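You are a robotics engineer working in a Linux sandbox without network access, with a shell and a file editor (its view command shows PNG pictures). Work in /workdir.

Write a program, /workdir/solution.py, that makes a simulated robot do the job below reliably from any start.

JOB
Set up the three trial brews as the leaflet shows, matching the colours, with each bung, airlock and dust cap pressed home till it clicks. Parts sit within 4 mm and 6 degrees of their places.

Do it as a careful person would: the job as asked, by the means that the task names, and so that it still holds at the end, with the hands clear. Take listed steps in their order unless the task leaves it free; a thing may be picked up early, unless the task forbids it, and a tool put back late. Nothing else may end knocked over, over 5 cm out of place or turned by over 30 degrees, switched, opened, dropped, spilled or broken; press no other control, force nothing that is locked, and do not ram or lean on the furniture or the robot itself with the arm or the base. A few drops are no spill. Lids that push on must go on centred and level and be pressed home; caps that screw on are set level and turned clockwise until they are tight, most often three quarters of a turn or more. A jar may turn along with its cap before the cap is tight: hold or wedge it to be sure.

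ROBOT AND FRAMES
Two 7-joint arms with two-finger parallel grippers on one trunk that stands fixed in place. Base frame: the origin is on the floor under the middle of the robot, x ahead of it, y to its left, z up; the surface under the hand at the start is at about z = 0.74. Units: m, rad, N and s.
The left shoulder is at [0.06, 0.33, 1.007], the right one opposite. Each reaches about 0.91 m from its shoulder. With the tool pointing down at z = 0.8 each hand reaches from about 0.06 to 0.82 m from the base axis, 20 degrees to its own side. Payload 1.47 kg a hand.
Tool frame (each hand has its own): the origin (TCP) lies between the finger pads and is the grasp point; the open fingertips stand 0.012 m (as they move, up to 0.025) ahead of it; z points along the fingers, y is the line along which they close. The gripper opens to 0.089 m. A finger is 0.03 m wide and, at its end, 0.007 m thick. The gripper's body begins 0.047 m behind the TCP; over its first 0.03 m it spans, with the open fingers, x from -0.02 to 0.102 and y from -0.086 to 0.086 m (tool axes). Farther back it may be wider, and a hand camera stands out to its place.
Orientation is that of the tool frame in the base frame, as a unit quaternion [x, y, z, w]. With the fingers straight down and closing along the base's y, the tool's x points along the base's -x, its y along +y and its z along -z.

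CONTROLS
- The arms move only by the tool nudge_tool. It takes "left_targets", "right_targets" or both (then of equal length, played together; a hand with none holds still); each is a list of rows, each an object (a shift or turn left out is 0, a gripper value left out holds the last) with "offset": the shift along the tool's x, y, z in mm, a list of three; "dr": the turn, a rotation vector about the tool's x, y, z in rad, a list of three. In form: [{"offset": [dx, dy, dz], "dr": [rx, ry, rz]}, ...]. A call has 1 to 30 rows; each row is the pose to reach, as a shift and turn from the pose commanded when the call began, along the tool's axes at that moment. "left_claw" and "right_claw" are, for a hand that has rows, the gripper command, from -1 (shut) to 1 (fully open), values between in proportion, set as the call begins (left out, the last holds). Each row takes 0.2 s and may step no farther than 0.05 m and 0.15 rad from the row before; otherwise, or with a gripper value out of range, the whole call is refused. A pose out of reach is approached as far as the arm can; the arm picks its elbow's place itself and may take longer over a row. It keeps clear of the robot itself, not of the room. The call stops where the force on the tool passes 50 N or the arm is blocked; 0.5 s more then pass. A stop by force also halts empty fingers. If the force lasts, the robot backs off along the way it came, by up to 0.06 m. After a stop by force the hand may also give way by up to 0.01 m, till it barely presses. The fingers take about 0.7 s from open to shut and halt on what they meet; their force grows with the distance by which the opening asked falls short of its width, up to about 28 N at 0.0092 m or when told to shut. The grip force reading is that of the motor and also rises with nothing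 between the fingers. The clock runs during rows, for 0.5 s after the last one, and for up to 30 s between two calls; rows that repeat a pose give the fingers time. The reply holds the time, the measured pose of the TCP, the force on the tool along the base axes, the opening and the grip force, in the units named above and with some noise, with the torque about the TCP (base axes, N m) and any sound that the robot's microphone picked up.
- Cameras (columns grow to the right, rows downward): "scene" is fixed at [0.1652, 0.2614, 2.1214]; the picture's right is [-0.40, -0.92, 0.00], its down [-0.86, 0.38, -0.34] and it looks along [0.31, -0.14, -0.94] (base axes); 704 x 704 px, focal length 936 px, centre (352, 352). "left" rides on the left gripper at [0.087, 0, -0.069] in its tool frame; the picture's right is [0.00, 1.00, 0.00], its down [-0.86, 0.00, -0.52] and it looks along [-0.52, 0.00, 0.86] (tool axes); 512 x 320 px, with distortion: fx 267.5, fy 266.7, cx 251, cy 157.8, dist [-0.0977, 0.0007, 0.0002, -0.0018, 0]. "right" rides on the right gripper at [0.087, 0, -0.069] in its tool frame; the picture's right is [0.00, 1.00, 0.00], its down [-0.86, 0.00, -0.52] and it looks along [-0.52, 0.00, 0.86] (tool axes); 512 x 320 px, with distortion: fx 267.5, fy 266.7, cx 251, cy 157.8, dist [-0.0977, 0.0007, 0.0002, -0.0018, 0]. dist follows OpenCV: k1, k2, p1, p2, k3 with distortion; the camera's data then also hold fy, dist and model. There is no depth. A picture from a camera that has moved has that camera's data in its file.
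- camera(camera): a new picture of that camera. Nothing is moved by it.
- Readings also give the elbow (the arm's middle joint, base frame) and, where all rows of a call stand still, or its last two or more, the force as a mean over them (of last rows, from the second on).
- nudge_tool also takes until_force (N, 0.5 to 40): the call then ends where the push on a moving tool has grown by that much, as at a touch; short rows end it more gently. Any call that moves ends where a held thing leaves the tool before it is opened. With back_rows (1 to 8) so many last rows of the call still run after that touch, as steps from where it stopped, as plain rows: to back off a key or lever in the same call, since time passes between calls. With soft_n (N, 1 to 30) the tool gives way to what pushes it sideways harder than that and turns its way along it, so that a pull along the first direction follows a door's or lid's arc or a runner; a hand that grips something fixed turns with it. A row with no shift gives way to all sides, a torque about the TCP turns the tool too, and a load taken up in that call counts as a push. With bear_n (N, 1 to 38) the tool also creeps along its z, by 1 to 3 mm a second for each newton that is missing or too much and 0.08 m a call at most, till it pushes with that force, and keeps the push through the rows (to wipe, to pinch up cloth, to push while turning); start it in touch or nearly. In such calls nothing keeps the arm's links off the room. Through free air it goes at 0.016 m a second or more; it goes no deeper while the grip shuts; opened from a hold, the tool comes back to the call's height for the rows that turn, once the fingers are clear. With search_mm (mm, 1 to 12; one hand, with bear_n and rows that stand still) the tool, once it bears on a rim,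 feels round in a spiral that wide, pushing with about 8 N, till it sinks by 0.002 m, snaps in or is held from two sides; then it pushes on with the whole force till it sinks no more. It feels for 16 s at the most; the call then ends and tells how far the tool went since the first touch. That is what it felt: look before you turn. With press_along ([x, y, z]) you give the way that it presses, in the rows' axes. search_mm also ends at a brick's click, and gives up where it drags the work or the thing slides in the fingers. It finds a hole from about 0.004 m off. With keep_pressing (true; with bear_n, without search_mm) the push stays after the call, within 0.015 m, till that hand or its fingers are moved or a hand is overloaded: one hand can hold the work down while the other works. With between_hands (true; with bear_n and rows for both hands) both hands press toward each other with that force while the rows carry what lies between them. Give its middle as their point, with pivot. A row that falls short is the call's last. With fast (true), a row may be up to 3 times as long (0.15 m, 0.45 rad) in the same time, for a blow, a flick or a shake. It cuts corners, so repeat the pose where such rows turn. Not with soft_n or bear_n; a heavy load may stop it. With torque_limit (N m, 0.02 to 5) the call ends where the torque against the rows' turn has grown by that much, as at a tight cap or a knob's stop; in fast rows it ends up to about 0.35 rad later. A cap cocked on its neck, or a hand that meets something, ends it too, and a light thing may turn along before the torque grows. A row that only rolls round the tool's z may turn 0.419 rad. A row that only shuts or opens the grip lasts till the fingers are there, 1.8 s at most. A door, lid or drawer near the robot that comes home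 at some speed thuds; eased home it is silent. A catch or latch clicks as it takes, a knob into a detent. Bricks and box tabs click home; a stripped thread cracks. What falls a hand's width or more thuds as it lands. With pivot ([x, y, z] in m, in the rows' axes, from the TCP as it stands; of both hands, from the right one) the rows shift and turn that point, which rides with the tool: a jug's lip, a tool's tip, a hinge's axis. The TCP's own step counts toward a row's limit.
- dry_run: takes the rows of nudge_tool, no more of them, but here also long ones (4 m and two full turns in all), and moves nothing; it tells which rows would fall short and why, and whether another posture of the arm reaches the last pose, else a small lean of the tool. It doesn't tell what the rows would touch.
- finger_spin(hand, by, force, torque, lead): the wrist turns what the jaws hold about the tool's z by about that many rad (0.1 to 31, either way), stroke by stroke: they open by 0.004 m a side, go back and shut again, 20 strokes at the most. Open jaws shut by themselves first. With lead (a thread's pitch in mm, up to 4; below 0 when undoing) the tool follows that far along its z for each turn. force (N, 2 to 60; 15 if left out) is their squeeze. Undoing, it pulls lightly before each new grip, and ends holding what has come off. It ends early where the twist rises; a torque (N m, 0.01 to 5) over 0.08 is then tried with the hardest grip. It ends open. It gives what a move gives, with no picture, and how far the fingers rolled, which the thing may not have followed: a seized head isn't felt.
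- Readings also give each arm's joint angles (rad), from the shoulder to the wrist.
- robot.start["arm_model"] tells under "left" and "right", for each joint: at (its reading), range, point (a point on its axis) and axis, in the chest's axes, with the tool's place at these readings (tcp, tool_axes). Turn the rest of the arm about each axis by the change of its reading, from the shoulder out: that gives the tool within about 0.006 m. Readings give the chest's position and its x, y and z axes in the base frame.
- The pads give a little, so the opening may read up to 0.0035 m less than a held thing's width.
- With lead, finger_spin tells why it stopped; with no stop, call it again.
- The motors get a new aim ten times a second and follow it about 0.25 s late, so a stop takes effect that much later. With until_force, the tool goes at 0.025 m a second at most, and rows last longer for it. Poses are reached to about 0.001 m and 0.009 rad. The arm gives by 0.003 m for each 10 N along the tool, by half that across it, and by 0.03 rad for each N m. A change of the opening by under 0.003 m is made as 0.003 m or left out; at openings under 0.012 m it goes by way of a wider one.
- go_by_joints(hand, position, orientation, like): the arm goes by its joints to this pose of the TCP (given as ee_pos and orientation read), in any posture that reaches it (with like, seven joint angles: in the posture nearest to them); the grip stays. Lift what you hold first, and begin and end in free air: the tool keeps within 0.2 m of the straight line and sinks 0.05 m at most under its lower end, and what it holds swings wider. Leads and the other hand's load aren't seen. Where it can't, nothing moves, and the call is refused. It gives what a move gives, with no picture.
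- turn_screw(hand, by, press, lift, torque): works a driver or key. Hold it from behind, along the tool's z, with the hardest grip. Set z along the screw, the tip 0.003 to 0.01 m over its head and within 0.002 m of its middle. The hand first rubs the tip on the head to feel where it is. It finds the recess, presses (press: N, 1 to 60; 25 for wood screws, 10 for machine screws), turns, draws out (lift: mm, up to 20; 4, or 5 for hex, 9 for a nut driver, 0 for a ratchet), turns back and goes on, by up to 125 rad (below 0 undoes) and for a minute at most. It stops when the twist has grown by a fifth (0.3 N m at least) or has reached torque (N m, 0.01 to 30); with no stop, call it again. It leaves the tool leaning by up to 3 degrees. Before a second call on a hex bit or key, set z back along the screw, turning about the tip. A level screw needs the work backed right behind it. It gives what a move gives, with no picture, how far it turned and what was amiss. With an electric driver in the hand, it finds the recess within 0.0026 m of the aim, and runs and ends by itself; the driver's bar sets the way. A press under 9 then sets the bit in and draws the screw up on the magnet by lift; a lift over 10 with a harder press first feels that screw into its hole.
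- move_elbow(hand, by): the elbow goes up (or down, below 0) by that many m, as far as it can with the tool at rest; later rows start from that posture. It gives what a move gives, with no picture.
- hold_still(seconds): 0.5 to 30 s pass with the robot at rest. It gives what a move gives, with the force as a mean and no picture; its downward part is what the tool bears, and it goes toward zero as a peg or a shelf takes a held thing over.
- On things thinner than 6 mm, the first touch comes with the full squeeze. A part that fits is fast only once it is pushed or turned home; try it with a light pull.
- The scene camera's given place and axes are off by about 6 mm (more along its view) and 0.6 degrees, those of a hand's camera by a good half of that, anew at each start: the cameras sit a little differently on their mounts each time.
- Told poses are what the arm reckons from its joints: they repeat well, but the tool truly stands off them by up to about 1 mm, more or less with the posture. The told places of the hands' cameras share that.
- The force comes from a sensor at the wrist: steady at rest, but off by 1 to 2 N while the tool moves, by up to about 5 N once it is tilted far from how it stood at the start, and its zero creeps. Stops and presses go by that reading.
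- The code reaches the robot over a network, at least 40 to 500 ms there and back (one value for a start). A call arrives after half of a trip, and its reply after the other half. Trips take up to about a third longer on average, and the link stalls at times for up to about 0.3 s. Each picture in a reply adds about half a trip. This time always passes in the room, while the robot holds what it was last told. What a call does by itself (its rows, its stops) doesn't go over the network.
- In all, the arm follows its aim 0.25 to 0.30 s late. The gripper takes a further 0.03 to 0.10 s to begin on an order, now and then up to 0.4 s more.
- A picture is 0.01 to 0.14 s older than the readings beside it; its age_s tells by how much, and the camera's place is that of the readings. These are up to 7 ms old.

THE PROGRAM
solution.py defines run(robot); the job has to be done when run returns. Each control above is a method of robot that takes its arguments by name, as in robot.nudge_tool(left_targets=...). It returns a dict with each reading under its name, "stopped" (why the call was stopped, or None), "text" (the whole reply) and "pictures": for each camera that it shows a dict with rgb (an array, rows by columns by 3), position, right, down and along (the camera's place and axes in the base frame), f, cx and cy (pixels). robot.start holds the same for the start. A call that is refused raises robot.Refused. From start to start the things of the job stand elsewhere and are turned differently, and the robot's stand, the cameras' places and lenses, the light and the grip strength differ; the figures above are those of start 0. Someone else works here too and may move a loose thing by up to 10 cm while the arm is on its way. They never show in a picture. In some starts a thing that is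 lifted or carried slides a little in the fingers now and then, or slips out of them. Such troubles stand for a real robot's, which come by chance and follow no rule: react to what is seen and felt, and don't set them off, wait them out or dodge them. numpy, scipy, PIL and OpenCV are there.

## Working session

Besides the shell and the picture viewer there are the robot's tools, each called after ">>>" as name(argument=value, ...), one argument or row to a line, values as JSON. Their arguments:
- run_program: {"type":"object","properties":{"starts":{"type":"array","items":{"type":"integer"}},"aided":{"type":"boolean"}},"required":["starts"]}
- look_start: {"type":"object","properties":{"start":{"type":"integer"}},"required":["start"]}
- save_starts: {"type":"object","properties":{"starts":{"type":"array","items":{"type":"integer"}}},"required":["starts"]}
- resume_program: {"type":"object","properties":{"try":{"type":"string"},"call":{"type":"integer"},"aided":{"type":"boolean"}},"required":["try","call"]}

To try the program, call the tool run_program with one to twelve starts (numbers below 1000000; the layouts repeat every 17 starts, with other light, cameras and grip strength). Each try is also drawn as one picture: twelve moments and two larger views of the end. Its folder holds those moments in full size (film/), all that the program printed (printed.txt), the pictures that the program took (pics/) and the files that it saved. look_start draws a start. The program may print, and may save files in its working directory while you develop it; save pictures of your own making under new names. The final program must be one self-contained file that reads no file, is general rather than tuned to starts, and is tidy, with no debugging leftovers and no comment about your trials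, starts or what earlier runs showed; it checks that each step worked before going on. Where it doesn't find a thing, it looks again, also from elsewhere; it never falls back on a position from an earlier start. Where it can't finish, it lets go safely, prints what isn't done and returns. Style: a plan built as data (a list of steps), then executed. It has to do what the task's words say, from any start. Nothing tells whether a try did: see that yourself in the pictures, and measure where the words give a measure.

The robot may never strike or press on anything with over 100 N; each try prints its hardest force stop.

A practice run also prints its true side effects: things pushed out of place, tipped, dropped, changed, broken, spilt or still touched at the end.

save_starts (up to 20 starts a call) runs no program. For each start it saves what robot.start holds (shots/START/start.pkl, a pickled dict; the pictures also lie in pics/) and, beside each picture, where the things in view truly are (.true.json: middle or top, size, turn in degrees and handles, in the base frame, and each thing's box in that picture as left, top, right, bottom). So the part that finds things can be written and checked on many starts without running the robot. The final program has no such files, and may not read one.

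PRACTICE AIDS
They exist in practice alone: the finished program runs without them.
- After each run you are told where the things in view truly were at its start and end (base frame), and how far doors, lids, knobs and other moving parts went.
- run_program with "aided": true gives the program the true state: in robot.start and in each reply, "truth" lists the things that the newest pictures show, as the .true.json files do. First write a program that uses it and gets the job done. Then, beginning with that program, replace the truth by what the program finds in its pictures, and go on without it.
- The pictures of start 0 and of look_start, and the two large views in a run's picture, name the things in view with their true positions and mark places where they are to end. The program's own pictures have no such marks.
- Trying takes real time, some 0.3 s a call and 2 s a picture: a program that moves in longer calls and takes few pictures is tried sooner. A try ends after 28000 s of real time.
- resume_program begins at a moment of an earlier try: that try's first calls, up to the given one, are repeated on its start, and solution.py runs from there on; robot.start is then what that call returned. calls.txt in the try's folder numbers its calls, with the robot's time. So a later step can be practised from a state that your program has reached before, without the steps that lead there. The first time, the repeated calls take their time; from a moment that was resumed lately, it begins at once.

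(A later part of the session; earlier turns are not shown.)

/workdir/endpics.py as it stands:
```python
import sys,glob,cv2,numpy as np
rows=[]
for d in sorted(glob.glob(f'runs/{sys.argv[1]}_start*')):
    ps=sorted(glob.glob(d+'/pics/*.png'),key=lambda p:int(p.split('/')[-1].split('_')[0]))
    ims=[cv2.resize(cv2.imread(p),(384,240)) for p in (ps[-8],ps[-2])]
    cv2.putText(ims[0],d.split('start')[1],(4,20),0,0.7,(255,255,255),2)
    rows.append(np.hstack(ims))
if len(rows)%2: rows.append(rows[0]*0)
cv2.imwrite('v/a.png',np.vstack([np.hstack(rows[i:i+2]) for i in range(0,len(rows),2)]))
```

>>> run_program(
  starts=[228,229,230,231,232,233,234,235,236,237,238,239],
)

```text
start 228: the program ran to its end; ended at 1322 s after 870 calls; force stops 0; side effects: none; picture: runs/066_start228/film.png
truly, at the start (base frame, m): bottle holder middle [0.542, 0.01, 0.76], turned -61.0 degrees; trial bottle middle [0.614, 0.326, 0.817], turned 99.0 degrees; trial bottle middle [0.485, 0.231, 0.817], turned -33.0 degrees; trial bottle middle [0.444, 0.511, 0.769], turned 15.0 degrees; bored bung middle [0.488, -0.366, 0.764], turned -80.0 degrees; airlock middle [0.741, -0.198, 0.755], turned -177.0 degrees; dust cap middle [0.566, -0.28, 0.756], turned 144.0 degrees; bored bung middle [0.464, -0.224, 0.764], turned -80.0 degrees; airlock middle [0.72, -0.307, 0.754], turned -171.0 degrees; dust cap middle [0.589, -0.376, 0.756], turned 97.0 degrees; bored bung middle [0.504, -0.298, 0.764], turned -163.0 degrees; airlock middle [0.692, -0.427, 0.754], turned 102.0 degrees; dust cap middle [0.511, -0.199, 0.756], turned -154.0 degrees; airlock board middle [0.55, -0.283, 0.756], turned -80.0 degrees
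truly, at the end (base frame, m): bottle holder middle [0.542, 0.01, 0.76], turned -61.0 degrees; trial bottle middle [0.499, 0.088, 0.821], turned 68.0 degrees; trial bottle middle [0.543, 0.011, 0.821], turned -34.0 degrees; trial bottle middle [0.586, -0.07, 0.821], turned 20.0 degrees; bored bung middle [0.499, 0.088, 0.889], turned -50.0 degrees; airlock middle [0.499, 0.088, 0.919], turned 177.0 degrees; dust cap middle [0.499, 0.088, 0.954], turned -172.0 degrees; bored bung middle [0.543, 0.011, 0.889], turned -65.0 degrees; airlock middle [0.543, 0.011, 0.919], turned 105.0 degrees; dust cap middle [0.543, 0.011, 0.954], turned 135.0 degrees; bored bung middle [0.586, -0.07, 0.889], turned -153.0 degrees; airlock middle [0.586, -0.07, 0.919], turned 134.0 degrees; dust cap middle [0.586, -0.07, 0.954], turned -124.0 degrees

start 229: the program ran to its end; ended at 1676 s after 1090 calls; force stops 0; side effects: none; picture: runs/066_start229/film.png
truly, at the start (base frame, m): bottle holder middle [0.612, 0.065, 0.76], turned -158.0 degrees; trial bottle middle [0.459, 0.327, 0.769], turned -90.0 degrees; trial bottle middle [0.696, 0.245, 0.817], turned 71.0 degrees; trial bottle middle [0.64, 0.544, 0.769], turned 4.0 degrees; bored bung middle [0.549, -0.313, 0.755], turned -88.0 degrees; airlock middle [0.775, -0.161, 0.788], turned -84.0 degrees; dust cap middle [0.617, -0.275, 0.756], turned 172.0 degrees; bored bung middle [0.517, -0.18, 0.754], turned -87.0 degrees; airlock middle [0.836, -0.224, 0.754], turned 4.0 degrees; dust cap middle [0.656, -0.358, 0.756], turned -137.0 degrees; bored bung middle [0.542, -0.244, 0.755], turned -91.0 degrees; airlock middle [0.835, -0.308, 0.754], turned 177.0 degrees; dust cap middle [0.676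, -0.187, 0.756], turned -94.0 degrees; bottle board middle [0.668, 0.34, 0.745], turned -90.0 degrees; gingham napkin middle [0.676, -0.568, 0.761], its own corners [[0.641, -0.517, 0.74], [0.587, -0.589, 0.74], [0.786, -0.666, 0.74], [0.747, -0.499, 0.74]], 32% lying open
truly, at the end (base frame, m): bottle holder middle [0.612, 0.068, 0.76], turned -157.0 degrees; trial bottle middle [0.696, 0.105, 0.821], turned 83.0 degrees; trial bottle middle [0.612, 0.069, 0.821], turned 55.0 degrees; trial bottle middle [0.53, 0.034, 0.821], turned 141.0 degrees; bored bung middle [0.696, 0.105, 0.889], turned -177.0 degrees; airlock middle [0.696, 0.105, 0.919], turned -85.0 degrees; dust cap middle [0.696, 0.105, 0.954], turned -176.0 degrees; bored bung middle [0.612, 0.069, 0.889], turned -58.0 degrees; airlock middle [0.612, 0.069, 0.919], turned 90.0 degrees; dust cap middle [0.612, 0.069, 0.954], turned -138.0 degrees; bored bung middle [0.53, 0.034, 0.889], turned -114.0 degrees; airlock middle [0.53, 0.034, 0.919], turned 136.0 degrees; dust cap middle [0.53, 0.034, 0.954], turned -95.0 degrees
Setback in trying to seat the blue bottle: the blue bottle slipped out of the fingers

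start 230: the program ran to its end; ended at 1158 s after 895 calls; force stops 0; side effects: none; picture: runs/066_start230/film.png
truly, at the start (base frame, m): bottle holder middle [0.65, -0.061, 0.76], turned -159.0 degrees; trial bottle middle [0.72, 0.212, 0.817], turned 35.0 degrees; trial bottle middle [0.582, 0.129, 0.817], turned 17.0 degrees; trial bottle middle [0.629, 0.291, 0.817], turned 166.0 degrees; bored bung middle [0.613, -0.347, 0.764], turned 51.0 degrees; airlock middle [0.819, -0.268, 0.755], turned 1.0 degrees; dust cap middle [0.672, -0.36, 0.756], turned -90.0 degrees; bored bung middle [0.574, -0.274, 0.764], turned -157.0 degrees; airlock middle [0.609, -0.45, 0.765], turned -4.0 degrees; dust cap middle [0.673, -0.449, 0.756], turned -110.0 degrees; bored bung middle [0.556, -0.409, 0.754], turned 91.0 degrees; airlock middle [0.816, -0.429, 0.755], turned -1.0 degrees; dust cap middle [0.654, -0.258, 0.756], turned -76.0 degrees; airlock board middle [0.677, -0.36, 0.756], turned -90.0 degrees
truly, at the end (base frame, m): bottle holder middle [0.651, -0.06, 0.76], turned -159.0 degrees; trial bottle middle [0.735, -0.028, 0.821], turned 23.0 degrees; trial bottle middle [0.651, -0.061, 0.821], turned 17.0 degrees; trial bottle middle [0.566, -0.092, 0.821], turned 121.0 degrees; bored bung middle [0.735, -0.028, 0.889], turned 131.0 degrees; airlock middle [0.735, -0.028, 0.919], turned 34.0 degrees; dust cap middle [0.735, -0.028, 0.954], turned -29.0 degrees; bored bung middle [0.651, -0.061, 0.889], turned -158.0 degrees; airlock middle [0.651, -0.061, 0.919], turned 123.0 degrees; dust cap middle [0.651, -0.061, 0.954], turned -46.0 degrees; bored bung middle [0.566, -0.092, 0.889], turned 139.0 degrees; airlock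 middle [0.566, -0.092, 0.919], turned 89.0 degrees; dust cap middle [0.566, -0.092, 0.954], turned -76.0 degrees

start 231: the program ran to its end; ended at 1026 s after 788 calls; force stops 0; side effects: none; picture: runs/066_start231/film.png
truly, at the start (base frame, m): bottle holder middle [0.554, -0.097, 0.76], turned -43.0 degrees; trial bottle middle [0.704, 0.166, 0.817], turned 92.0 degrees; trial bottle middle [0.553, 0.119, 0.817], turned 160.0 degrees; trial bottle middle [0.58, 0.22, 0.817], turned 76.0 degrees; bored bung middle [0.543, -0.511, 0.764], turned 27.0 degrees; airlock middle [0.455, -0.41, 0.755], turned -38.0 degrees; dust cap middle [0.639, -0.356, 0.756], turned 96.0 degrees; bored bung middle [0.571, -0.367, 0.764], turned 3.0 degrees; airlock middle [0.703, -0.41, 0.788], turned -90.0 degrees; dust cap middle [0.653, -0.487, 0.756], turned 171.0 degrees; bored bung middle [0.562, -0.438, 0.764], turned 6.0 degrees; airlock middle [0.773, -0.48, 0.755], turned 0.0 degrees; dust cap middle [0.636, -0.294, 0.754], turned -144.0 degrees; airlock board middle [0.628, -0.41, 0.756], turned -90.0 degrees; bottle board middle [0.633, 0.207, 0.745], turned -83.0 degrees; gingham napkin middle [0.626, -0.718, 0.761], its own corners [[0.591, -0.667, 0.74], [0.537, -0.739, 0.74], [0.736, -0.816, 0.74], [0.697, -0.649, 0.74]], 32% lying open
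truly, at the end (base frame, m): bottle holder middle [0.554, -0.097, 0.76], turned -43.0 degrees; trial bottle middle [0.489, -0.035, 0.821], turned 77.0 degrees; trial bottle middle [0.554, -0.097, 0.821], turned 117.0 degrees; trial bottle middle [0.621, -0.158, 0.821], turned 61.0 degrees; bored bung middle [0.489, -0.035, 0.889], turned 100.0 degrees; airlock middle [0.489, -0.035, 0.919], turned 9.0 degrees; dust cap middle [0.489, -0.035, 0.954], turned 141.0 degrees; bored bung middle [0.554, -0.097, 0.889], turned 22.0 degrees; airlock middle [0.554, -0.097, 0.919], turned -61.0 degrees; dust cap middle [0.554, -0.097, 0.954], turned -164.0 degrees; bored bung middle [0.621, -0.158, 0.889], turned 50.0 degrees; airlock middle [0.621, -0.158, 0.919], turned 95.0 degrees; dust cap middle [0.621, -0.158, 0.954], turned -137.0 degrees

start 232: the program ran to its end; ended at 1221 s after 881 calls; force stops 0; side effects: none; picture: runs/066_start232/film.png
truly, at the start (base frame, m): bottle holder middle [0.591, -0.053, 0.76], turned 177.0 degrees; trial bottle middle [0.591, 0.197, 0.817], turned -82.0 degrees; trial bottle middle [0.646, 0.023, 0.797], turned 154.0 degrees; trial bottle middle [0.5, 0.201, 0.817], turned 142.0 degrees; bored bung middle [0.476, -0.464, 0.764], turned -101.0 degrees; airlock middle [0.557, -0.312, 0.765], turned 82.0 degrees; dust cap middle [0.484, -0.349, 0.756], turned -79.0 degrees; bored bung middle [0.42, -0.518, 0.754], turned 124.0 degrees; airlock middle [0.616, -0.498, 0.765], turned -153.0 degrees; dust cap middle [0.56, -0.511, 0.756], turned 54.0 degrees; bored bung middle [0.603, -0.427, 0.764], turned 117.0 degrees; airlock middle [0.71, -0.527, 0.755], turned -36.0 degrees; dust cap middle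 [0.535, -0.422, 0.756], turned -122.0 degrees; bottle board middle [0.542, 0.19, 0.745], turned -82.0 degrees; airlock board middle [0.578, -0.41, 0.756], turned -90.0 degrees; gingham napkin middle [0.576, -0.718, 0.761], its own corners [[0.541, -0.667, 0.74], [0.487, -0.739, 0.74], [0.686, -0.816, 0.74], [0.647, -0.649, 0.74]], 32% lying open
truly, at the end (base frame, m): bottle holder middle [0.592, -0.052, 0.76], turned 177.0 degrees; trial bottle middle [0.683, -0.057, 0.821], turned -83.0 degrees; trial bottle middle [0.593, -0.051, 0.821], turned -173.0 degrees; trial bottle middle [0.501, -0.046, 0.821], turned 126.0 degrees; bored bung middle [0.683, -0.057, 0.889], turned -95.0 degrees; airlock middle [0.683, -0.057, 0.919], turned 123.0 degrees; dust cap middle [0.683, -0.057, 0.954], turned -94.0 degrees; bored bung middle [0.593, -0.051, 0.889], turned 21.0 degrees; airlock middle [0.593, -0.051, 0.919], turned -105.0 degrees; dust cap middle [0.593, -0.051, 0.954], turned 84.0 degrees; bored bung middle [0.501, -0.046, 0.889], turned 156.0 degrees; airlock middle [0.501, -0.046, 0.919], turned 54.0 degrees; dust cap middle [0.501, -0.046, 0.954], turned -62.0 degrees

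start 233: the program ran to its end; ended at 1242 s after 853 calls; force stops 0; side effects: none; picture: runs/066_start233/film.png
truly, at the start (base frame, m): bottle holder middle [0.434, 0.002, 0.76], turned -161.0 degrees; trial bottle middle [0.611, 0.381, 0.817], turned -14.0 degrees; trial bottle middle [0.488, 0.244, 0.817], turned 25.0 degrees; trial bottle middle [0.353, 0.414, 0.769], turned -90.0 degrees; bored bung middle [0.476, -0.395, 0.755], turned 18.0 degrees; airlock middle [0.68, -0.027, 0.755], turned 89.0 degrees; dust cap middle [0.597, -0.265, 0.756], turned -168.0 degrees; bored bung middle [0.473, -0.168, 0.764], turned -137.0 degrees; airlock middle [0.495, -0.315, 0.765], turned 14.0 degrees; dust cap middle [0.573, -0.332, 0.756], turned -90.0 degrees; bored bung middle [0.477, -0.261, 0.764], turned -108.0 degrees; airlock middle [0.651, -0.368, 0.787], turned -130.0 degrees; dust cap middle [0.573, -0.188, 0.756], turned -90.0 degrees; airlock board middle [0.578, -0.26, 0.756], turned -90.0 degrees
truly, at the end (base frame, m): bottle holder middle [0.434, 0.002, 0.76], turned -161.0 degrees; trial bottle middle [0.52, 0.032, 0.821], turned -61.0 degrees; trial bottle middle [0.434, 0.002, 0.821], turned 10.0 degrees; trial bottle middle [0.349, -0.027, 0.821], turned 131.0 degrees; bored bung middle [0.52, 0.032, 0.889], turned -155.0 degrees; airlock middle [0.52, 0.032, 0.919], turned -24.0 degrees; dust cap middle [0.52, 0.032, 0.954], turned -123.0 degrees; bored bung middle [0.434, 0.002, 0.889], turned -153.0 degrees; airlock middle [0.434, 0.002, 0.919], turned -75.0 degrees; dust cap middle [0.434, 0.002, 0.954], turned -60.0 degrees; bored bung middle [0.349, -0.027, 0.889], turned -59.0 degrees; airlock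 middle [0.349, -0.027, 0.919], turned 148.0 degrees; dust cap middle [0.349, -0.027, 0.954], turned -45.0 degrees

start 234: the program ran to its end; ended at 1163 s after 841 calls; force stops 0; side effects: none; picture: runs/066_start234/film.png
truly, at the start (base frame, m): bottle holder middle [0.625, 0.091, 0.76], turned -12.0 degrees; trial bottle middle [0.698, 0.479, 0.817], turned -67.0 degrees; trial bottle middle [0.552, 0.201, 0.788], turned 170.0 degrees; trial bottle middle [0.7, 0.349, 0.817], turned 32.0 degrees; bored bung middle [0.573, -0.271, 0.764], turned -98.0 degrees; airlock middle [0.741, -0.149, 0.788], turned -98.0 degrees; dust cap middle [0.661, -0.173, 0.756], turned -121.0 degrees; bored bung middle [0.6, -0.099, 0.764], turned -155.0 degrees; airlock middle [0.668, -0.281, 0.765], turned -59.0 degrees; dust cap middle [0.638, -0.326, 0.753], turned -21.0 degrees; bored bung middle [0.638, -0.234, 0.764], turned -9.0 degrees; airlock middle [0.598, -0.155, 0.765], turned -41.0 degrees; dust cap middle [0.678, -0.102, 0.756], turned 30.0 degrees; airlock board middle [0.657, -0.21, 0.756], turned -98.0 degrees; gingham napkin middle [0.626, -0.518, 0.761], its own corners [[0.591, -0.467, 0.74], [0.537, -0.539, 0.74], [0.736, -0.616, 0.74], [0.697, -0.449, 0.74]], 32% lying open; trial brew leaflet middle [0.895, -0.139, 0.873], turned -90.0 degrees
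truly, at the end (base frame, m): bottle holder middle [0.625, 0.091, 0.76], turned -12.0 degrees; trial bottle middle [0.538, 0.111, 0.821], turned -111.0 degrees; trial bottle middle [0.626, 0.091, 0.821], turned 170.0 degrees; trial bottle middle [0.714, 0.073, 0.821], turned 66.0 degrees; bored bung middle [0.538, 0.111, 0.889], turned -22.0 degrees; airlock middle [0.538, 0.111, 0.919], turned -70.0 degrees; dust cap middle [0.538, 0.111, 0.954], turned -77.0 degrees; bored bung middle [0.626, 0.091, 0.889], turned 171.0 degrees; airlock middle [0.626, 0.091, 0.919], turned -105.0 degrees; dust cap middle [0.626, 0.091, 0.954], turned 77.0 degrees; bored bung middle [0.714, 0.073, 0.889], turned 50.0 degrees; airlock middle [0.714, 0.073, 0.919], turned -76.0 degrees; dust cap middle [0.714, 0.073, 0.954], turned -45.0 degrees
Setback in trying to seat the yellow bottle: the hand was stopped (stopped in row 1 (left hand): the arm was blocked (hand on something outside); the commanded pose is now the measured one)

start 235: the program ran to its end; ended at 1459 s after 972 calls; force stops 0; side effects: none; picture: runs/066_start235/film.png
truly, at the start (base frame, m): bottle holder middle [0.604, 0.114, 0.76], turned 76.0 degrees; trial bottle middle [0.749, 0.447, 0.817], turned -83.0 degrees; trial bottle middle [0.746, 0.19, 0.769], turned -1.0 degrees; trial bottle middle [0.666, 0.476, 0.817], turned -13.0 degrees; bored bung middle [0.618, -0.31, 0.764], turned -1.0 degrees; airlock middle [0.834, -0.138, 0.759], turned 72.0 degrees; dust cap middle [0.688, -0.156, 0.756], turned 85.0 degrees; bored bung middle [0.579, -0.131, 0.764], turned 86.0 degrees; airlock middle [0.851, -0.216, 0.755], turned -180.0 degrees; dust cap middle [0.701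, -0.313, 0.756], turned 103.0 degrees; bored bung middle [0.628, -0.142, 0.764], turned -85.0 degrees; airlock middle [0.761, -0.006, 0.755], turned -89.0 degrees; dust cap middle [0.682, -0.095, 0.755], turned 157.0 degrees; bottle board middle [0.668, 0.39, 0.745], turned -90.0 degrees
truly, at the end (base frame, m): bottle holder middle [0.605, 0.114, 0.76], turned 76.0 degrees; trial bottle middle [0.585, 0.027, 0.821], turned -127.0 degrees; trial bottle middle [0.606, 0.114, 0.821], turned 54.0 degrees; trial bottle middle [0.627, 0.202, 0.821], turned -58.0 degrees; bored bung middle [0.585, 0.027, 0.889], turned 45.0 degrees; airlock middle [0.585, 0.028, 0.919], turned 65.0 degrees; dust cap middle [0.585, 0.028, 0.954], turned 107.0 degrees; bored bung middle [0.606, 0.114, 0.889], turned 136.0 degrees; airlock middle [0.606, 0.114, 0.919], turned 86.0 degrees; dust cap middle [0.606, 0.114, 0.954], turned 179.0 degrees; bored bung middle [0.627, 0.202, 0.889], turned -64.0 degrees; airlock middle [0.627, 0.202, 0.919], turned 29.0 degrees; dust cap middle [0.627, 0.202, 0.954], turned 134.0 degrees
Setback in trying to seat the red dust cap: the red dust cap is no longer where it was

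start 236: the program ran to its end; ended at 1220 s after 885 calls; force stops 0; side effects: none; picture: runs/066_start236/film.png
truly, at the start (base frame, m): bottle holder middle [0.587, 0.041, 0.76], turned 173.0 degrees; trial bottle middle [0.6, 0.258, 0.817], turned -90.0 degrees; trial bottle middle [0.526, 0.181, 0.817], turned -25.0 degrees; trial bottle middle [0.477, 0.3, 0.817], turned 180.0 degrees; bored bung middle [0.467, -0.341, 0.764], turned 115.0 degrees; airlock middle [0.688, -0.102, 0.754], turned -93.0 degrees; dust cap middle [0.535, -0.314, 0.756], turned 79.0 degrees; bored bung middle [0.465, -0.194, 0.764], turned 21.0 degrees; airlock middle [0.459, -0.259, 0.765], turned 22.0 degrees; dust cap middle [0.488, -0.409, 0.754], turned -177.0 degrees; bored bung middle [0.555, -0.379, 0.764], turned 3.0 degrees; airlock middle [0.721, -0.401, 0.755], turned 178.0 degrees; dust cap middle [0.566, -0.247, 0.756], turned 36.0 degrees; airlock board middle [0.555, -0.298, 0.756], turned -94.0 degrees; bottle board middle [0.534, 0.267, 0.745], turned -116.0 degrees
truly, at the end (base frame, m): bottle holder middle [0.588, 0.042, 0.76], turned 173.0 degrees; trial bottle middle [0.678, 0.031, 0.821], turned -91.0 degrees; trial bottle middle [0.588, 0.041, 0.821], turned -55.0 degrees; trial bottle middle [0.498, 0.052, 0.821], turned 163.0 degrees; airlock middle [0.678, 0.031, 0.919], turned -76.0 degrees; dust cap middle [0.678, 0.031, 0.954], turned 174.0 degrees; bored bung middle [0.588, 0.041, 0.889], turned 34.0 degrees; airlock middle [0.588, 0.041, 0.919], turned -91.0 degrees; dust cap middle [0.588, 0.041, 0.954], turned -97.0 degrees; bored bung middle [0.498, 0.052, 0.889], turned 32.0 degrees; airlock middle [0.498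, 0.052, 0.919], turned 107.0 degrees; dust cap middle [0.498, 0.052, 0.954], turned 66.0 degrees
Setback in trying to seat the red dust cap: the red dust cap is no longer where it was

start 237: the program ran to its end; ended at 1351 s after 965 calls; force stops 0; side effects: none; picture: runs/066_start237/film.png
truly, at the start (base frame, m): bottle holder middle [0.546, 0.043, 0.76], turned 24.0 degrees; trial bottle middle [0.622, 0.398, 0.817], turned 72.0 degrees; trial bottle middle [0.548, 0.305, 0.817], turned 114.0 degrees; trial bottle middle [0.566, 0.472, 0.817], turned 14.0 degrees; bored bung middle [0.498, -0.366, 0.754], turned -70.0 degrees; airlock middle [0.699, -0.042, 0.754], turned -88.0 degrees; dust cap middle [0.623, -0.21, 0.756], turned -90.0 degrees; bored bung middle [0.497, -0.082, 0.754], turned -93.0 degrees; airlock middle [0.703, -0.21, 0.788], turned -90.0 degrees; dust cap middle [0.617, -0.328, 0.754], turned -157.0 degrees; bored bung middle [0.571, -0.109, 0.764], turned -139.0 degrees; airlock middle [0.792, -0.271, 0.755], turned 178.0 degrees; dust cap middle [0.623, -0.138, 0.756], turned -90.0 degrees; airlock board middle [0.628, -0.21, 0.756], turned -90.0 degrees; bottle board middle [0.621, 0.392, 0.745], turned -76.0 degrees
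truly, at the end (base frame, m): bottle holder middle [0.546, 0.043, 0.76], turned 24.0 degrees; trial bottle middle [0.463, 0.007, 0.821], turned 41.0 degrees; trial bottle middle [0.547, 0.043, 0.821], turned 70.0 degrees; trial bottle middle [0.628, 0.08, 0.821], turned -45.0 degrees; bored bung middle [0.463, 0.007, 0.889], turned -133.0 degrees; airlock middle [0.463, 0.007, 0.919], turned -91.0 degrees; dust cap middle [0.463, 0.007, 0.954], turned -60.0 degrees; bored bung middle [0.547, 0.043, 0.889], turned -97.0 degrees; airlock middle [0.547, 0.043, 0.919], turned -74.0 degrees; dust cap middle [0.547, 0.043, 0.954], turned -96.0 degrees; bored bung middle [0.628, 0.08, 0.889], turned -137.0 degrees; airlock middle [0.628, 0.08, 0.919], turned 135.0 degrees; dust cap middle [0.628, 0.08, 0.954], turned -45.0 degrees
Setback in trying to seat the blue airlock: the blue airlock is no longer where it was

start 238: the program ran to its end; ended at 1344 s after 987 calls; force stops 0; side effects: none; picture: runs/066_start238/film.png
truly, at the start (base frame, m): bottle holder middle [0.663, -0.006, 0.76], turned 9.0 degrees; trial bottle middle [0.757, 0.4, 0.817], turned -141.0 degrees; trial bottle middle [0.722, 0.251, 0.817], turned 59.0 degrees; trial bottle middle [0.463, 0.372, 0.769], turned 110.0 degrees; bored bung middle [0.761, -0.127, 0.754], turned -54.0 degrees; airlock middle [0.729, -0.202, 0.788], turned 81.0 degrees; dust cap middle [0.616, -0.339, 0.756], turned 104.0 degrees; bored bung middle [0.587, -0.123, 0.755], turned 179.0 degrees; airlock middle [0.844, -0.195, 0.754], turned -177.0 degrees; dust cap middle [0.673, -0.332, 0.756], turned -90.0 degrees; bored bung middle [0.55, -0.276, 0.755], turned -81.0 degrees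; airlock middle [0.695, -0.258, 0.765], turned -138.0 degrees; dust cap middle [0.673, -0.188, 0.756], turned -90.0 degrees; bottle board middle [0.689, 0.339, 0.745], turned -75.0 degrees; airlock board middle [0.678, -0.26, 0.756], turned -90.0 degrees
truly, at the end (base frame, m): bottle holder middle [0.664, -0.006, 0.76], turned 9.0 degrees; trial bottle middle [0.576, -0.021, 0.821], turned 158.0 degrees; trial bottle middle [0.664, -0.006, 0.821], turned 44.0 degrees; trial bottle middle [0.754, 0.008, 0.821], turned -168.0 degrees; bored bung middle [0.576, -0.021, 0.889], turned -25.0 degrees; airlock middle [0.576, -0.021, 0.919], turned 109.0 degrees; dust cap middle [0.576, -0.021, 0.954], turned 149.0 degrees; bored bung middle [0.664, -0.006, 0.889], turned 107.0 degrees; airlock middle [0.664, -0.006, 0.919], turned -75.0 degrees; dust cap middle [0.664, -0.006, 0.954], turned -105.0 degrees; bored bung middle [0.754, 0.008, 0.889], turned 106.0 degrees; airlock middle [0.754, 0.008, 0.919], turned -120.0 degrees; dust cap middle [0.754, 0.008, 0.954], turned -60.0 degrees

start 239: the program ran to its end; ended at 1299 s after 912 calls; force stops 0; side effects: none; picture: runs/066_start239/film.png
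truly, at the start (base frame, m): bottle holder middle [0.67, 0.103, 0.76], turned 178.0 degrees; trial bottle middle [0.698, 0.479, 0.817], turned -75.0 degrees; trial bottle middle [0.606, 0.203, 0.784], turned 55.0 degrees; trial bottle middle [0.598, 0.594, 0.769], turned -6.0 degrees; bored bung middle [0.59, -0.237, 0.764], turned -10.0 degrees; airlock middle [0.584, -0.088, 0.762], turned 131.0 degrees; dust cap middle [0.794, -0.224, 0.753], turned 157.0 degrees; bored bung middle [0.579, -0.153, 0.764], turned -54.0 degrees; airlock middle [0.683, -0.229, 0.764], turned 87.0 degrees; dust cap middle [0.661, -0.264, 0.756], turned 79.0 degrees; bored bung middle [0.713, -0.173, 0.764], turned 112.0 degrees; airlock middle [0.713, -0.325, 0.765], turned 16.0 degrees; dust cap middle [0.65, -0.106, 0.756], turned -93.0 degrees; bottle board middle [0.637, 0.387, 0.745], turned -95.0 degrees; airlock board middle [0.674, -0.215, 0.756], turned -92.0 degrees
truly, at the end (base frame, m): bottle holder middle [0.67, 0.103, 0.76], turned 178.0 degrees; trial bottle middle [0.76, 0.101, 0.821], turned -120.0 degrees; trial bottle middle [0.671, 0.104, 0.821], turned 99.0 degrees; trial bottle middle [0.58, 0.107, 0.821], turned 12.0 degrees; bored bung middle [0.76, 0.101, 0.889], turned 2.0 degrees; airlock middle [0.76, 0.102, 0.919], turned -123.0 degrees; dust cap middle [0.761, 0.102, 0.954], turned -167.0 degrees; bored bung middle [0.671, 0.104, 0.889], turned -24.0 degrees; airlock middle [0.671, 0.104, 0.919], turned 58.0 degrees; dust cap middle [0.671, 0.104, 0.954], turned 169.0 degrees; bored bung middle [0.58, 0.107, 0.889], turned 140.0 degrees; airlock middle [0.58, 0.107, 0.919], turned -74.0 degrees; dust cap middle [0.58, 0.107, 0.954], turned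 27.0 degrees
Setback in trying to bring far parts within easy reach: the blue airlock is not seen in the fingers
Setback in trying to seat the yellow bottle: there is no way to look at the yellow dot
```

```bash
cd /workdir && cmp solution.py final_F.py && echo same && python3 endpics.py 066 && ls -la v/a.png && ls runs | tail -20
```

```text
same
-rw-r--r-- 1 agent agent 3105641 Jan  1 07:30 v/a.png
065_start309
065_start312
065_start321
065_start326
065_start333
065_start345
065_start381
065_start436
066_start228
066_start229
066_start230
066_start231
066_start232
066_start233
066_start234
066_start235
066_start236
066_start237
066_start238
066_start239
```

View /workdir/v/a.png

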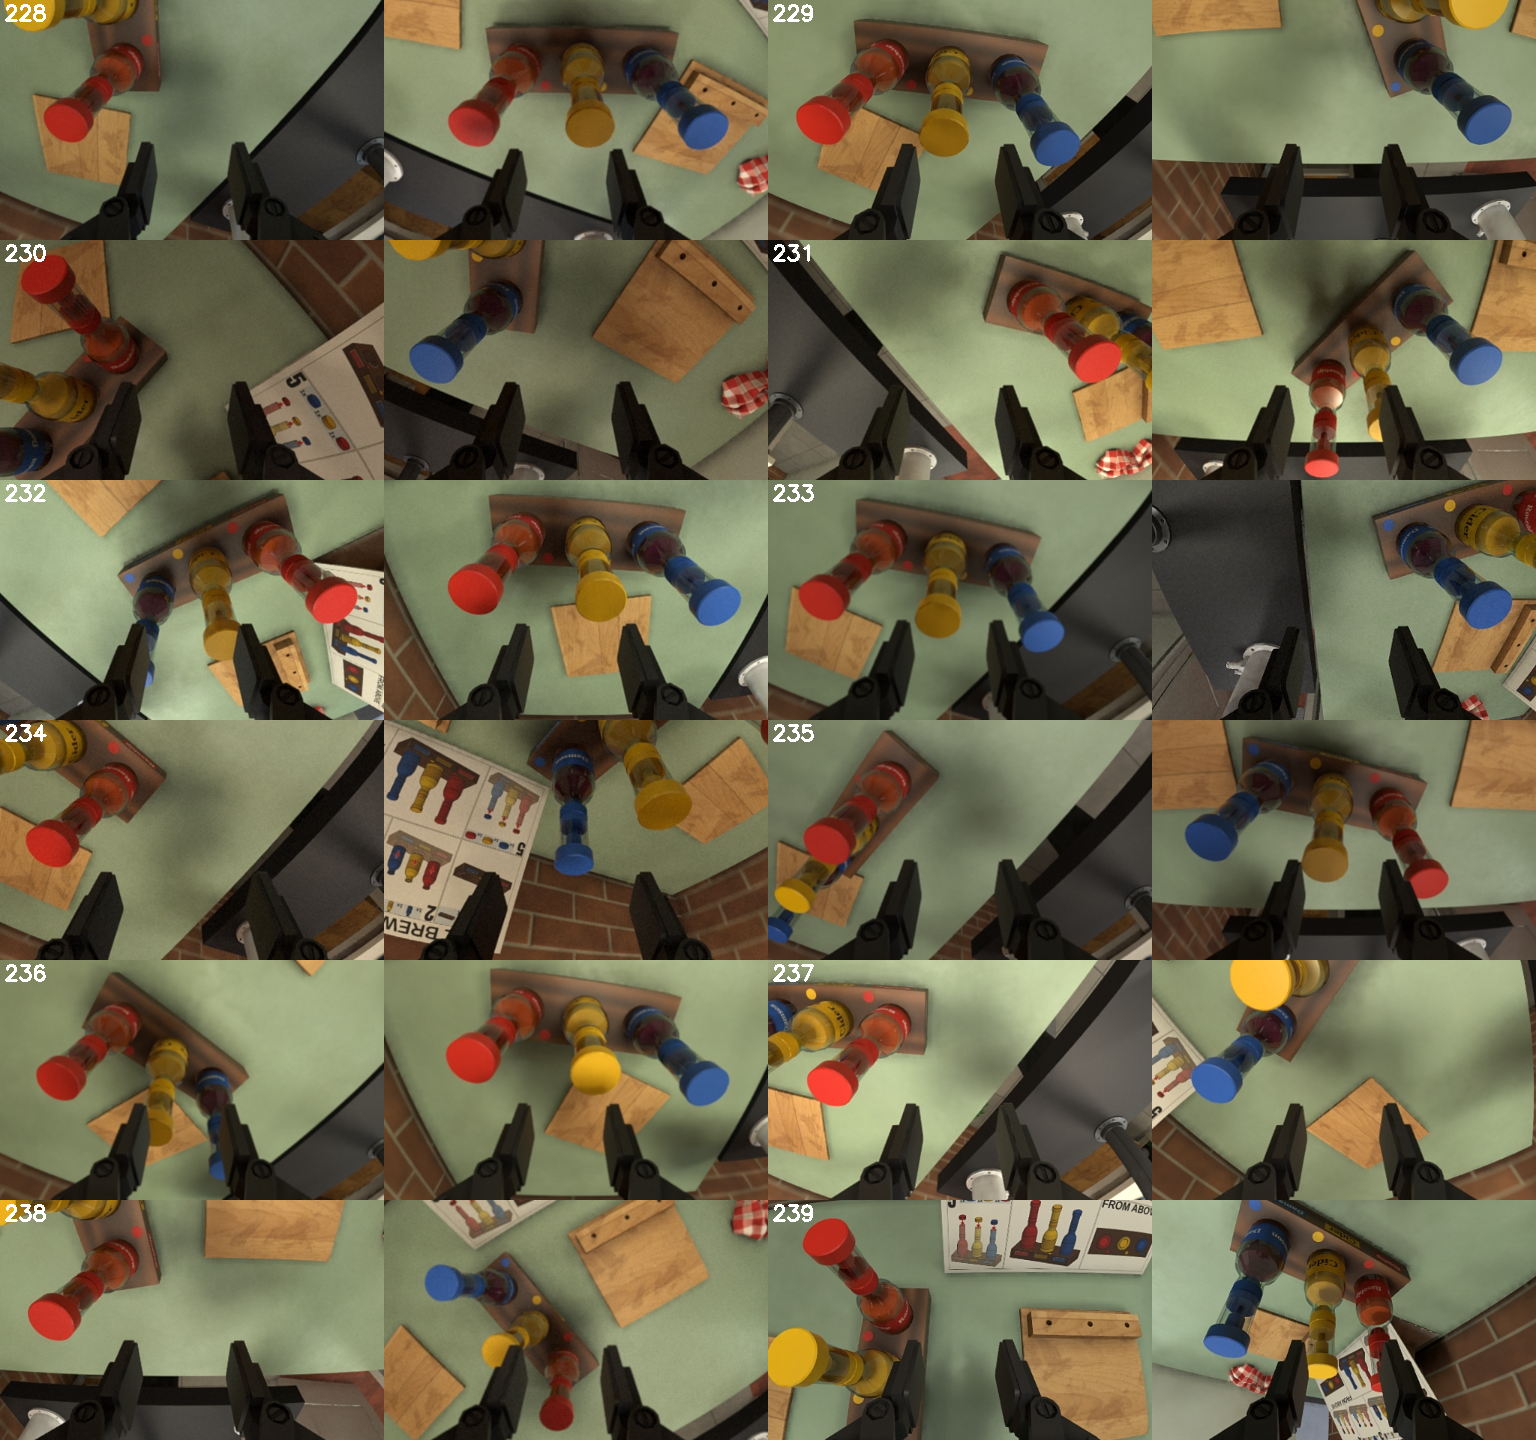

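```bash
cd /workdir && ls runs/066_start234 && cat runs/066_start234/printed.txt | head -80 && cat endpics.py
```

```text
calls.txt
film
film.png
pics
printed.txt
solution.py
Setback in trying to seat the yellow bottle: the hand was stopped (stopped in row 1 (left hand): the arm was blocked (hand on something outside); the commanded pose is now the measured one)
import sys,glob,cv2,numpy as np
rows=[]
for d in sorted(glob.glob(f'runs/{sys.argv[1]}_start*')):
    ps=sorted(glob.glob(d+'/pics/*.png'),key=lambda p:int(p.split('/')[-1].split('_')[0]))
    ims=[cv2.resize(cv2.imread(p),(384,240)) for p in (ps[-8],ps[-2])]
    cv2.putText(ims[0],d.split('start')[1],(4,20),0,0.7,(255,255,255),2)
    rows.append(np.hstack(ims))
if len(rows)%2: rows.append(rows[0]*0)
cv2.imwrite('v/a.png',np.vstack([np.hstack(rows[i:i+2]) for i in range(0,len(rows),2)]))
```

```bash
cd /workdir && head -c 600 runs/066_start234/calls.txt; echo; grep -n -i -B12 -A8 "block" runs/066_start234/calls.txt | cut -c1-260 | head -60; for d in runs/066_start*; do echo "== $d"; cat $d/printed.txt; done
```

```text
1 1.3 s nudge_tool
2 2.7 s go_by_joints
3 4.0 s go_by_joints
4 5.4 s go_by_joints
5 6.7 s go_by_joints
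6 8.1 s go_by_joints
7 9.4 s go_by_joints
8 10.7 s go_by_joints
9 12.1 s go_by_joints
10 13.5 s go_by_joints
11 14.9 s go_by_joints
12 16.2 s go_by_joints
13 17.7 s go_by_joints
14 19.1 s go_by_joints
15 20.5 s go_by_joints
16 21.9 s go_by_joints
17 23.3 s go_by_joints
18 24.7 s go_by_joints
19 26.1 s go_by_joints
20 27.5 s go_by_joints
21 28.8 s hold_still
22 29.0 s camera
23 30.5 s go_by_joints
24 31.9 s go_by_joints
25 33.2 s go_by_joints
26 34.6 s go_by_joints
27 35.9 s go_by_joints
28 37
== runs/066_start228
== runs/066_start229
Setback in trying to seat the blue bottle: the blue bottle slipped out of the fingers
== runs/066_start230
== runs/066_start231
== runs/066_start232
== runs/066_start233
== runs/066_start234
Setback in trying to seat the yellow bottle: the hand was stopped (stopped in row 1 (left hand): the arm was blocked (hand on something outside); the commanded pose is now the measured one)
== runs/066_start235
Setback in trying to seat the red dust cap: the red dust cap is no longer where it was
== runs/066_start236
Setback in trying to seat the red dust cap: the red dust cap is no longer where it was
== runs/066_start237
Setback in trying to seat the blue airlock: the blue airlock is no longer where it was
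== runs/066_start238
== runs/066_start239
Setback in trying to bring far parts within easy reach: the blue airlock is not seen in the fingers
Setback in trying to seat the yellow bottle: there is no way to look at the yellow dot
```

View /workdir/runs/066_start234/film.png

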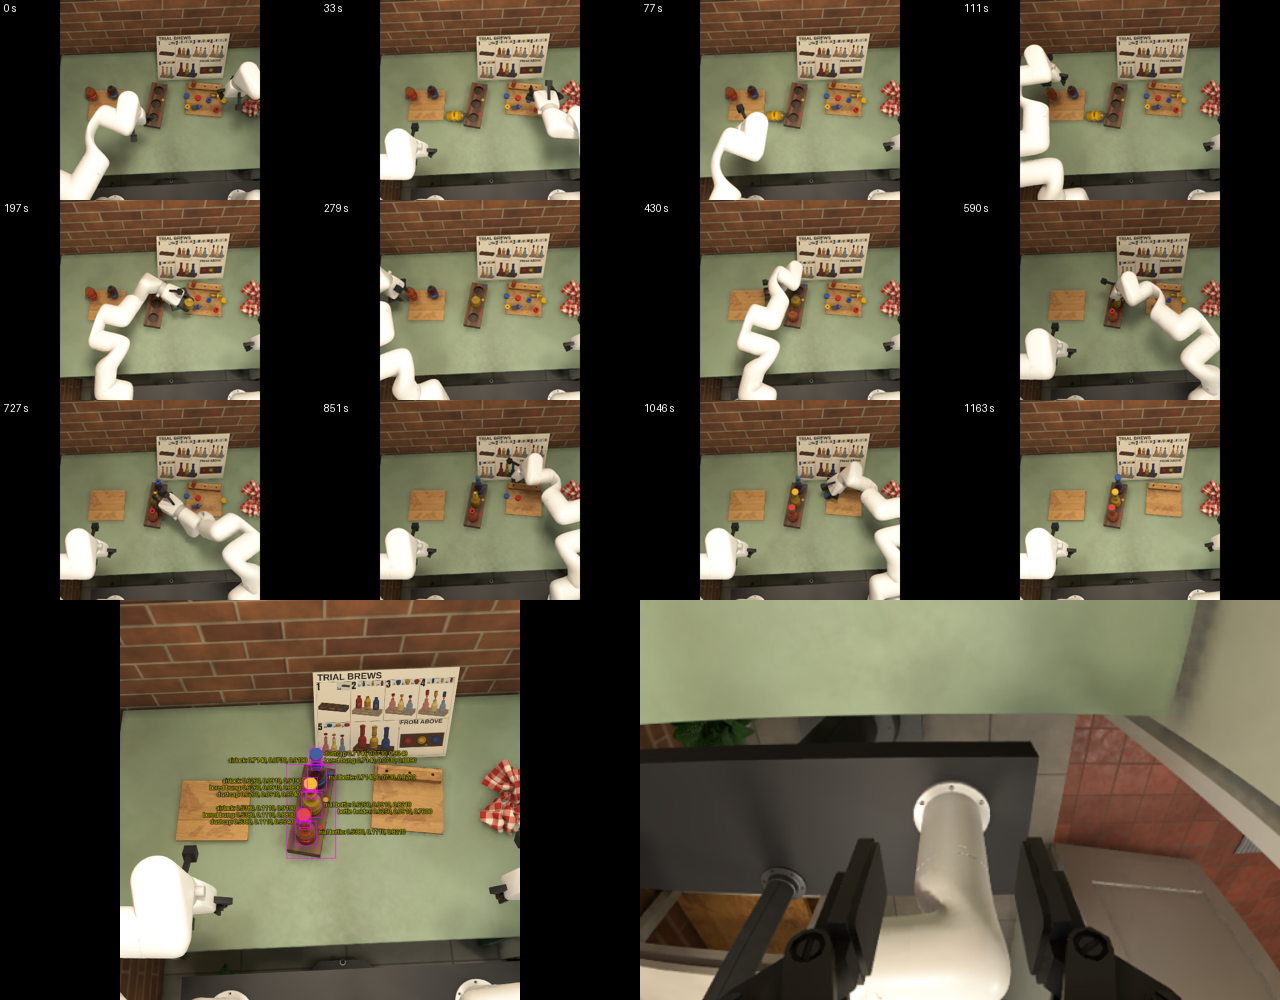

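```bash
cd /workdir && awk '$2>95 && $2<285' runs/066_start234/calls.txt | tr '\n' ';' | cut -c1-6000; echo; ls runs/066_start234/pics | grep png | head -70 | tr '\n' ' '; ls runs/066_start234/film; ls shots | tr '\n' ' '
```

```text
74 95.8 s go_by_joints;75 97.1 s go_by_joints;76 98.4 s go_by_joints;77 99.7 s hold_still;78 99.9 s camera;79 101.4 s go_by_joints;80 102.8 s go_by_joints;81 104.2 s go_by_joints;82 105.7 s go_by_joints;83 106.9 s hold_still;84 107.2 s camera;85 108.7 s go_by_joints;86 110.0 s go_by_joints;87 111.4 s go_by_joints;88 112.8 s go_by_joints;89 114.2 s go_by_joints;90 115.6 s go_by_joints;91 116.8 s hold_still;92 117.0 s camera;93 149.3 s go_by_joints;94 150.5 s hold_still;95 150.7 s camera;96 153.1 s go_by_joints;97 154.4 s go_by_joints;98 155.6 s hold_still;99 155.8 s camera;100 158.2 s go_by_joints;101 159.6 s go_by_joints;102 160.9 s go_by_joints;103 162.2 s go_by_joints;104 163.4 s hold_still;105 163.7 s camera;106 165.5 s nudge_tool;107 166.8 s go_by_joints;108 168.0 s go_by_joints;109 169.1 s nudge_tool;110 170.3 s hold_still;111 170.6 s camera;112 171.7 s nudge_tool;113 174.8 s nudge_tool;114 176.7 s nudge_tool;115 178.2 s nudge_tool;116 179.4 s hold_still;117 179.7 s camera;118 181.5 s go_by_joints;119 182.8 s go_by_joints;120 184.2 s go_by_joints;121 185.5 s hold_still;122 185.7 s camera;123 187.2 s go_by_joints;124 188.4 s hold_still;125 188.7 s camera;126 190.2 s go_by_joints;127 191.2 s go_by_joints;128 192.6 s nudge_tool;129 193.9 s nudge_tool;130 195.2 s nudge_tool;131 197.3 s go_by_joints;132 199.4 s go_by_joints;133 201.3 s go_by_joints;134 205.5 s nudge_tool;135 207.4 s nudge_tool;136 208.9 s nudge_tool;137 212.2 s go_by_joints;138 214.4 s go_by_joints;139 215.6 s hold_still;140 215.8 s camera;141 217.5 s go_by_joints;142 219.6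 s go_by_joints;143 220.9 s hold_still;144 221.1 s camera;145 223.4 s go_by_joints;146 224.9 s go_by_joints;147 226.1 s hold_still;148 226.3 s camera;149 230.2 s nudge_tool;150 232.3 s go_by_joints;151 234.4 s nudge_tool;152 235.4 s nudge_tool;153 236.6 s hold_still;154 236.9 s camera;155 238.0 s nudge_tool;156 240.1 s nudge_tool;157 241.8 s nudge_tool;158 243.1 s nudge_tool;159 244.4 s hold_still;160 244.6 s camera;161 246.3 s go_by_joints;162 248.3 s go_by_joints;163 249.6 s go_by_joints;164 250.8 s hold_still;165 251.1 s camera;166 253.4 s go_by_joints;167 254.6 s go_by_joints;168 255.8 s hold_still;169 256.1 s camera;170 258.6 s go_by_joints;171 259.9 s nudge_tool;172 263.3 s nudge_tool;173 265.2 s nudge_tool;174 266.6 s nudge_tool;175 271.1 s go_by_joints;176 273.3 s go_by_joints;177 274.5 s hold_still;178 274.8 s camera;179 276.5 s go_by_joints;180 278.7 s go_by_joints;181 280.0 s go_by_joints;182 281.3 s hold_still;183 281.5 s camera;184 283.9 s go_by_joints;

000_left.png 000_right.png 000_scene.png 027_right.png 037_right.png 045_right.png 052_right.png 063_right.png 079_left.png 087_left.png 096_left.png 103_left.png 112_left.png 116_left.png 120_left.png 127_left.png 134_left.png 141_left.png 146_left.png 150_left.png 167_left.png 172_left.png 176_left.png 183_left.png 189_left.png 195_left.png 199_left.png 209_left.png 215_left.png 220_left.png 228_left.png 234_left.png 239_left.png 246_left.png 251_left.png 258_left.png 266_left.png 282_left.png 286_left.png 293_left.png 298_left.png 304_left.png 314_left.png 324_left.png 331_left.png 337_left.png 340_left.png 360_right.png 363_right.png 371_right.png 377_right.png 383_right.png 388_right.png 392_right.png 414_right.png 418_right.png 425_right.png 432_right.png 438_right.png 442_right.png 446_right.png 467_right.png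 472_right.png 478_right.png 487_right.png 493_right.png 498_right.png 503_right.png 526_right.png 529_right.png 00_0s.png
01_33s.png
02_77s.png
03_111s.png
04_197s.png
05_279s.png
06_430s.png
07_590s.png
08_727s.png
09_851s.png
10_1046s.png
11_1163s.png
0 1 10 11 12 13 14 15 16 2 3 300 301 302 303 304 305 306 307 308 309 310 311 312 313 314 315 316 317 318 319 320 321 322 323 324 325 326 327 328 329 330 331 332 333 334 335 336 337 338 339 340 341 342 343 344 345 346 347 348 349 350 351 352 353 354 355 356 357 358 359 360 361 362 363 364 365 366 367 368 369 370 371 372 373 374 375 376 377 378 379 380 381 382 383 384 385 386 387 388 389 390 391 392 393 394 395 396 397 398 399 4 400 401 402 403 404 405 406 407 408 409 410 411 412 413 414 415 416 417 418 419 420 421 422 423 424 425 426 427 428 429 430 431 432 433 434 435 436 437 438 439 5 6 7 8 9 
```

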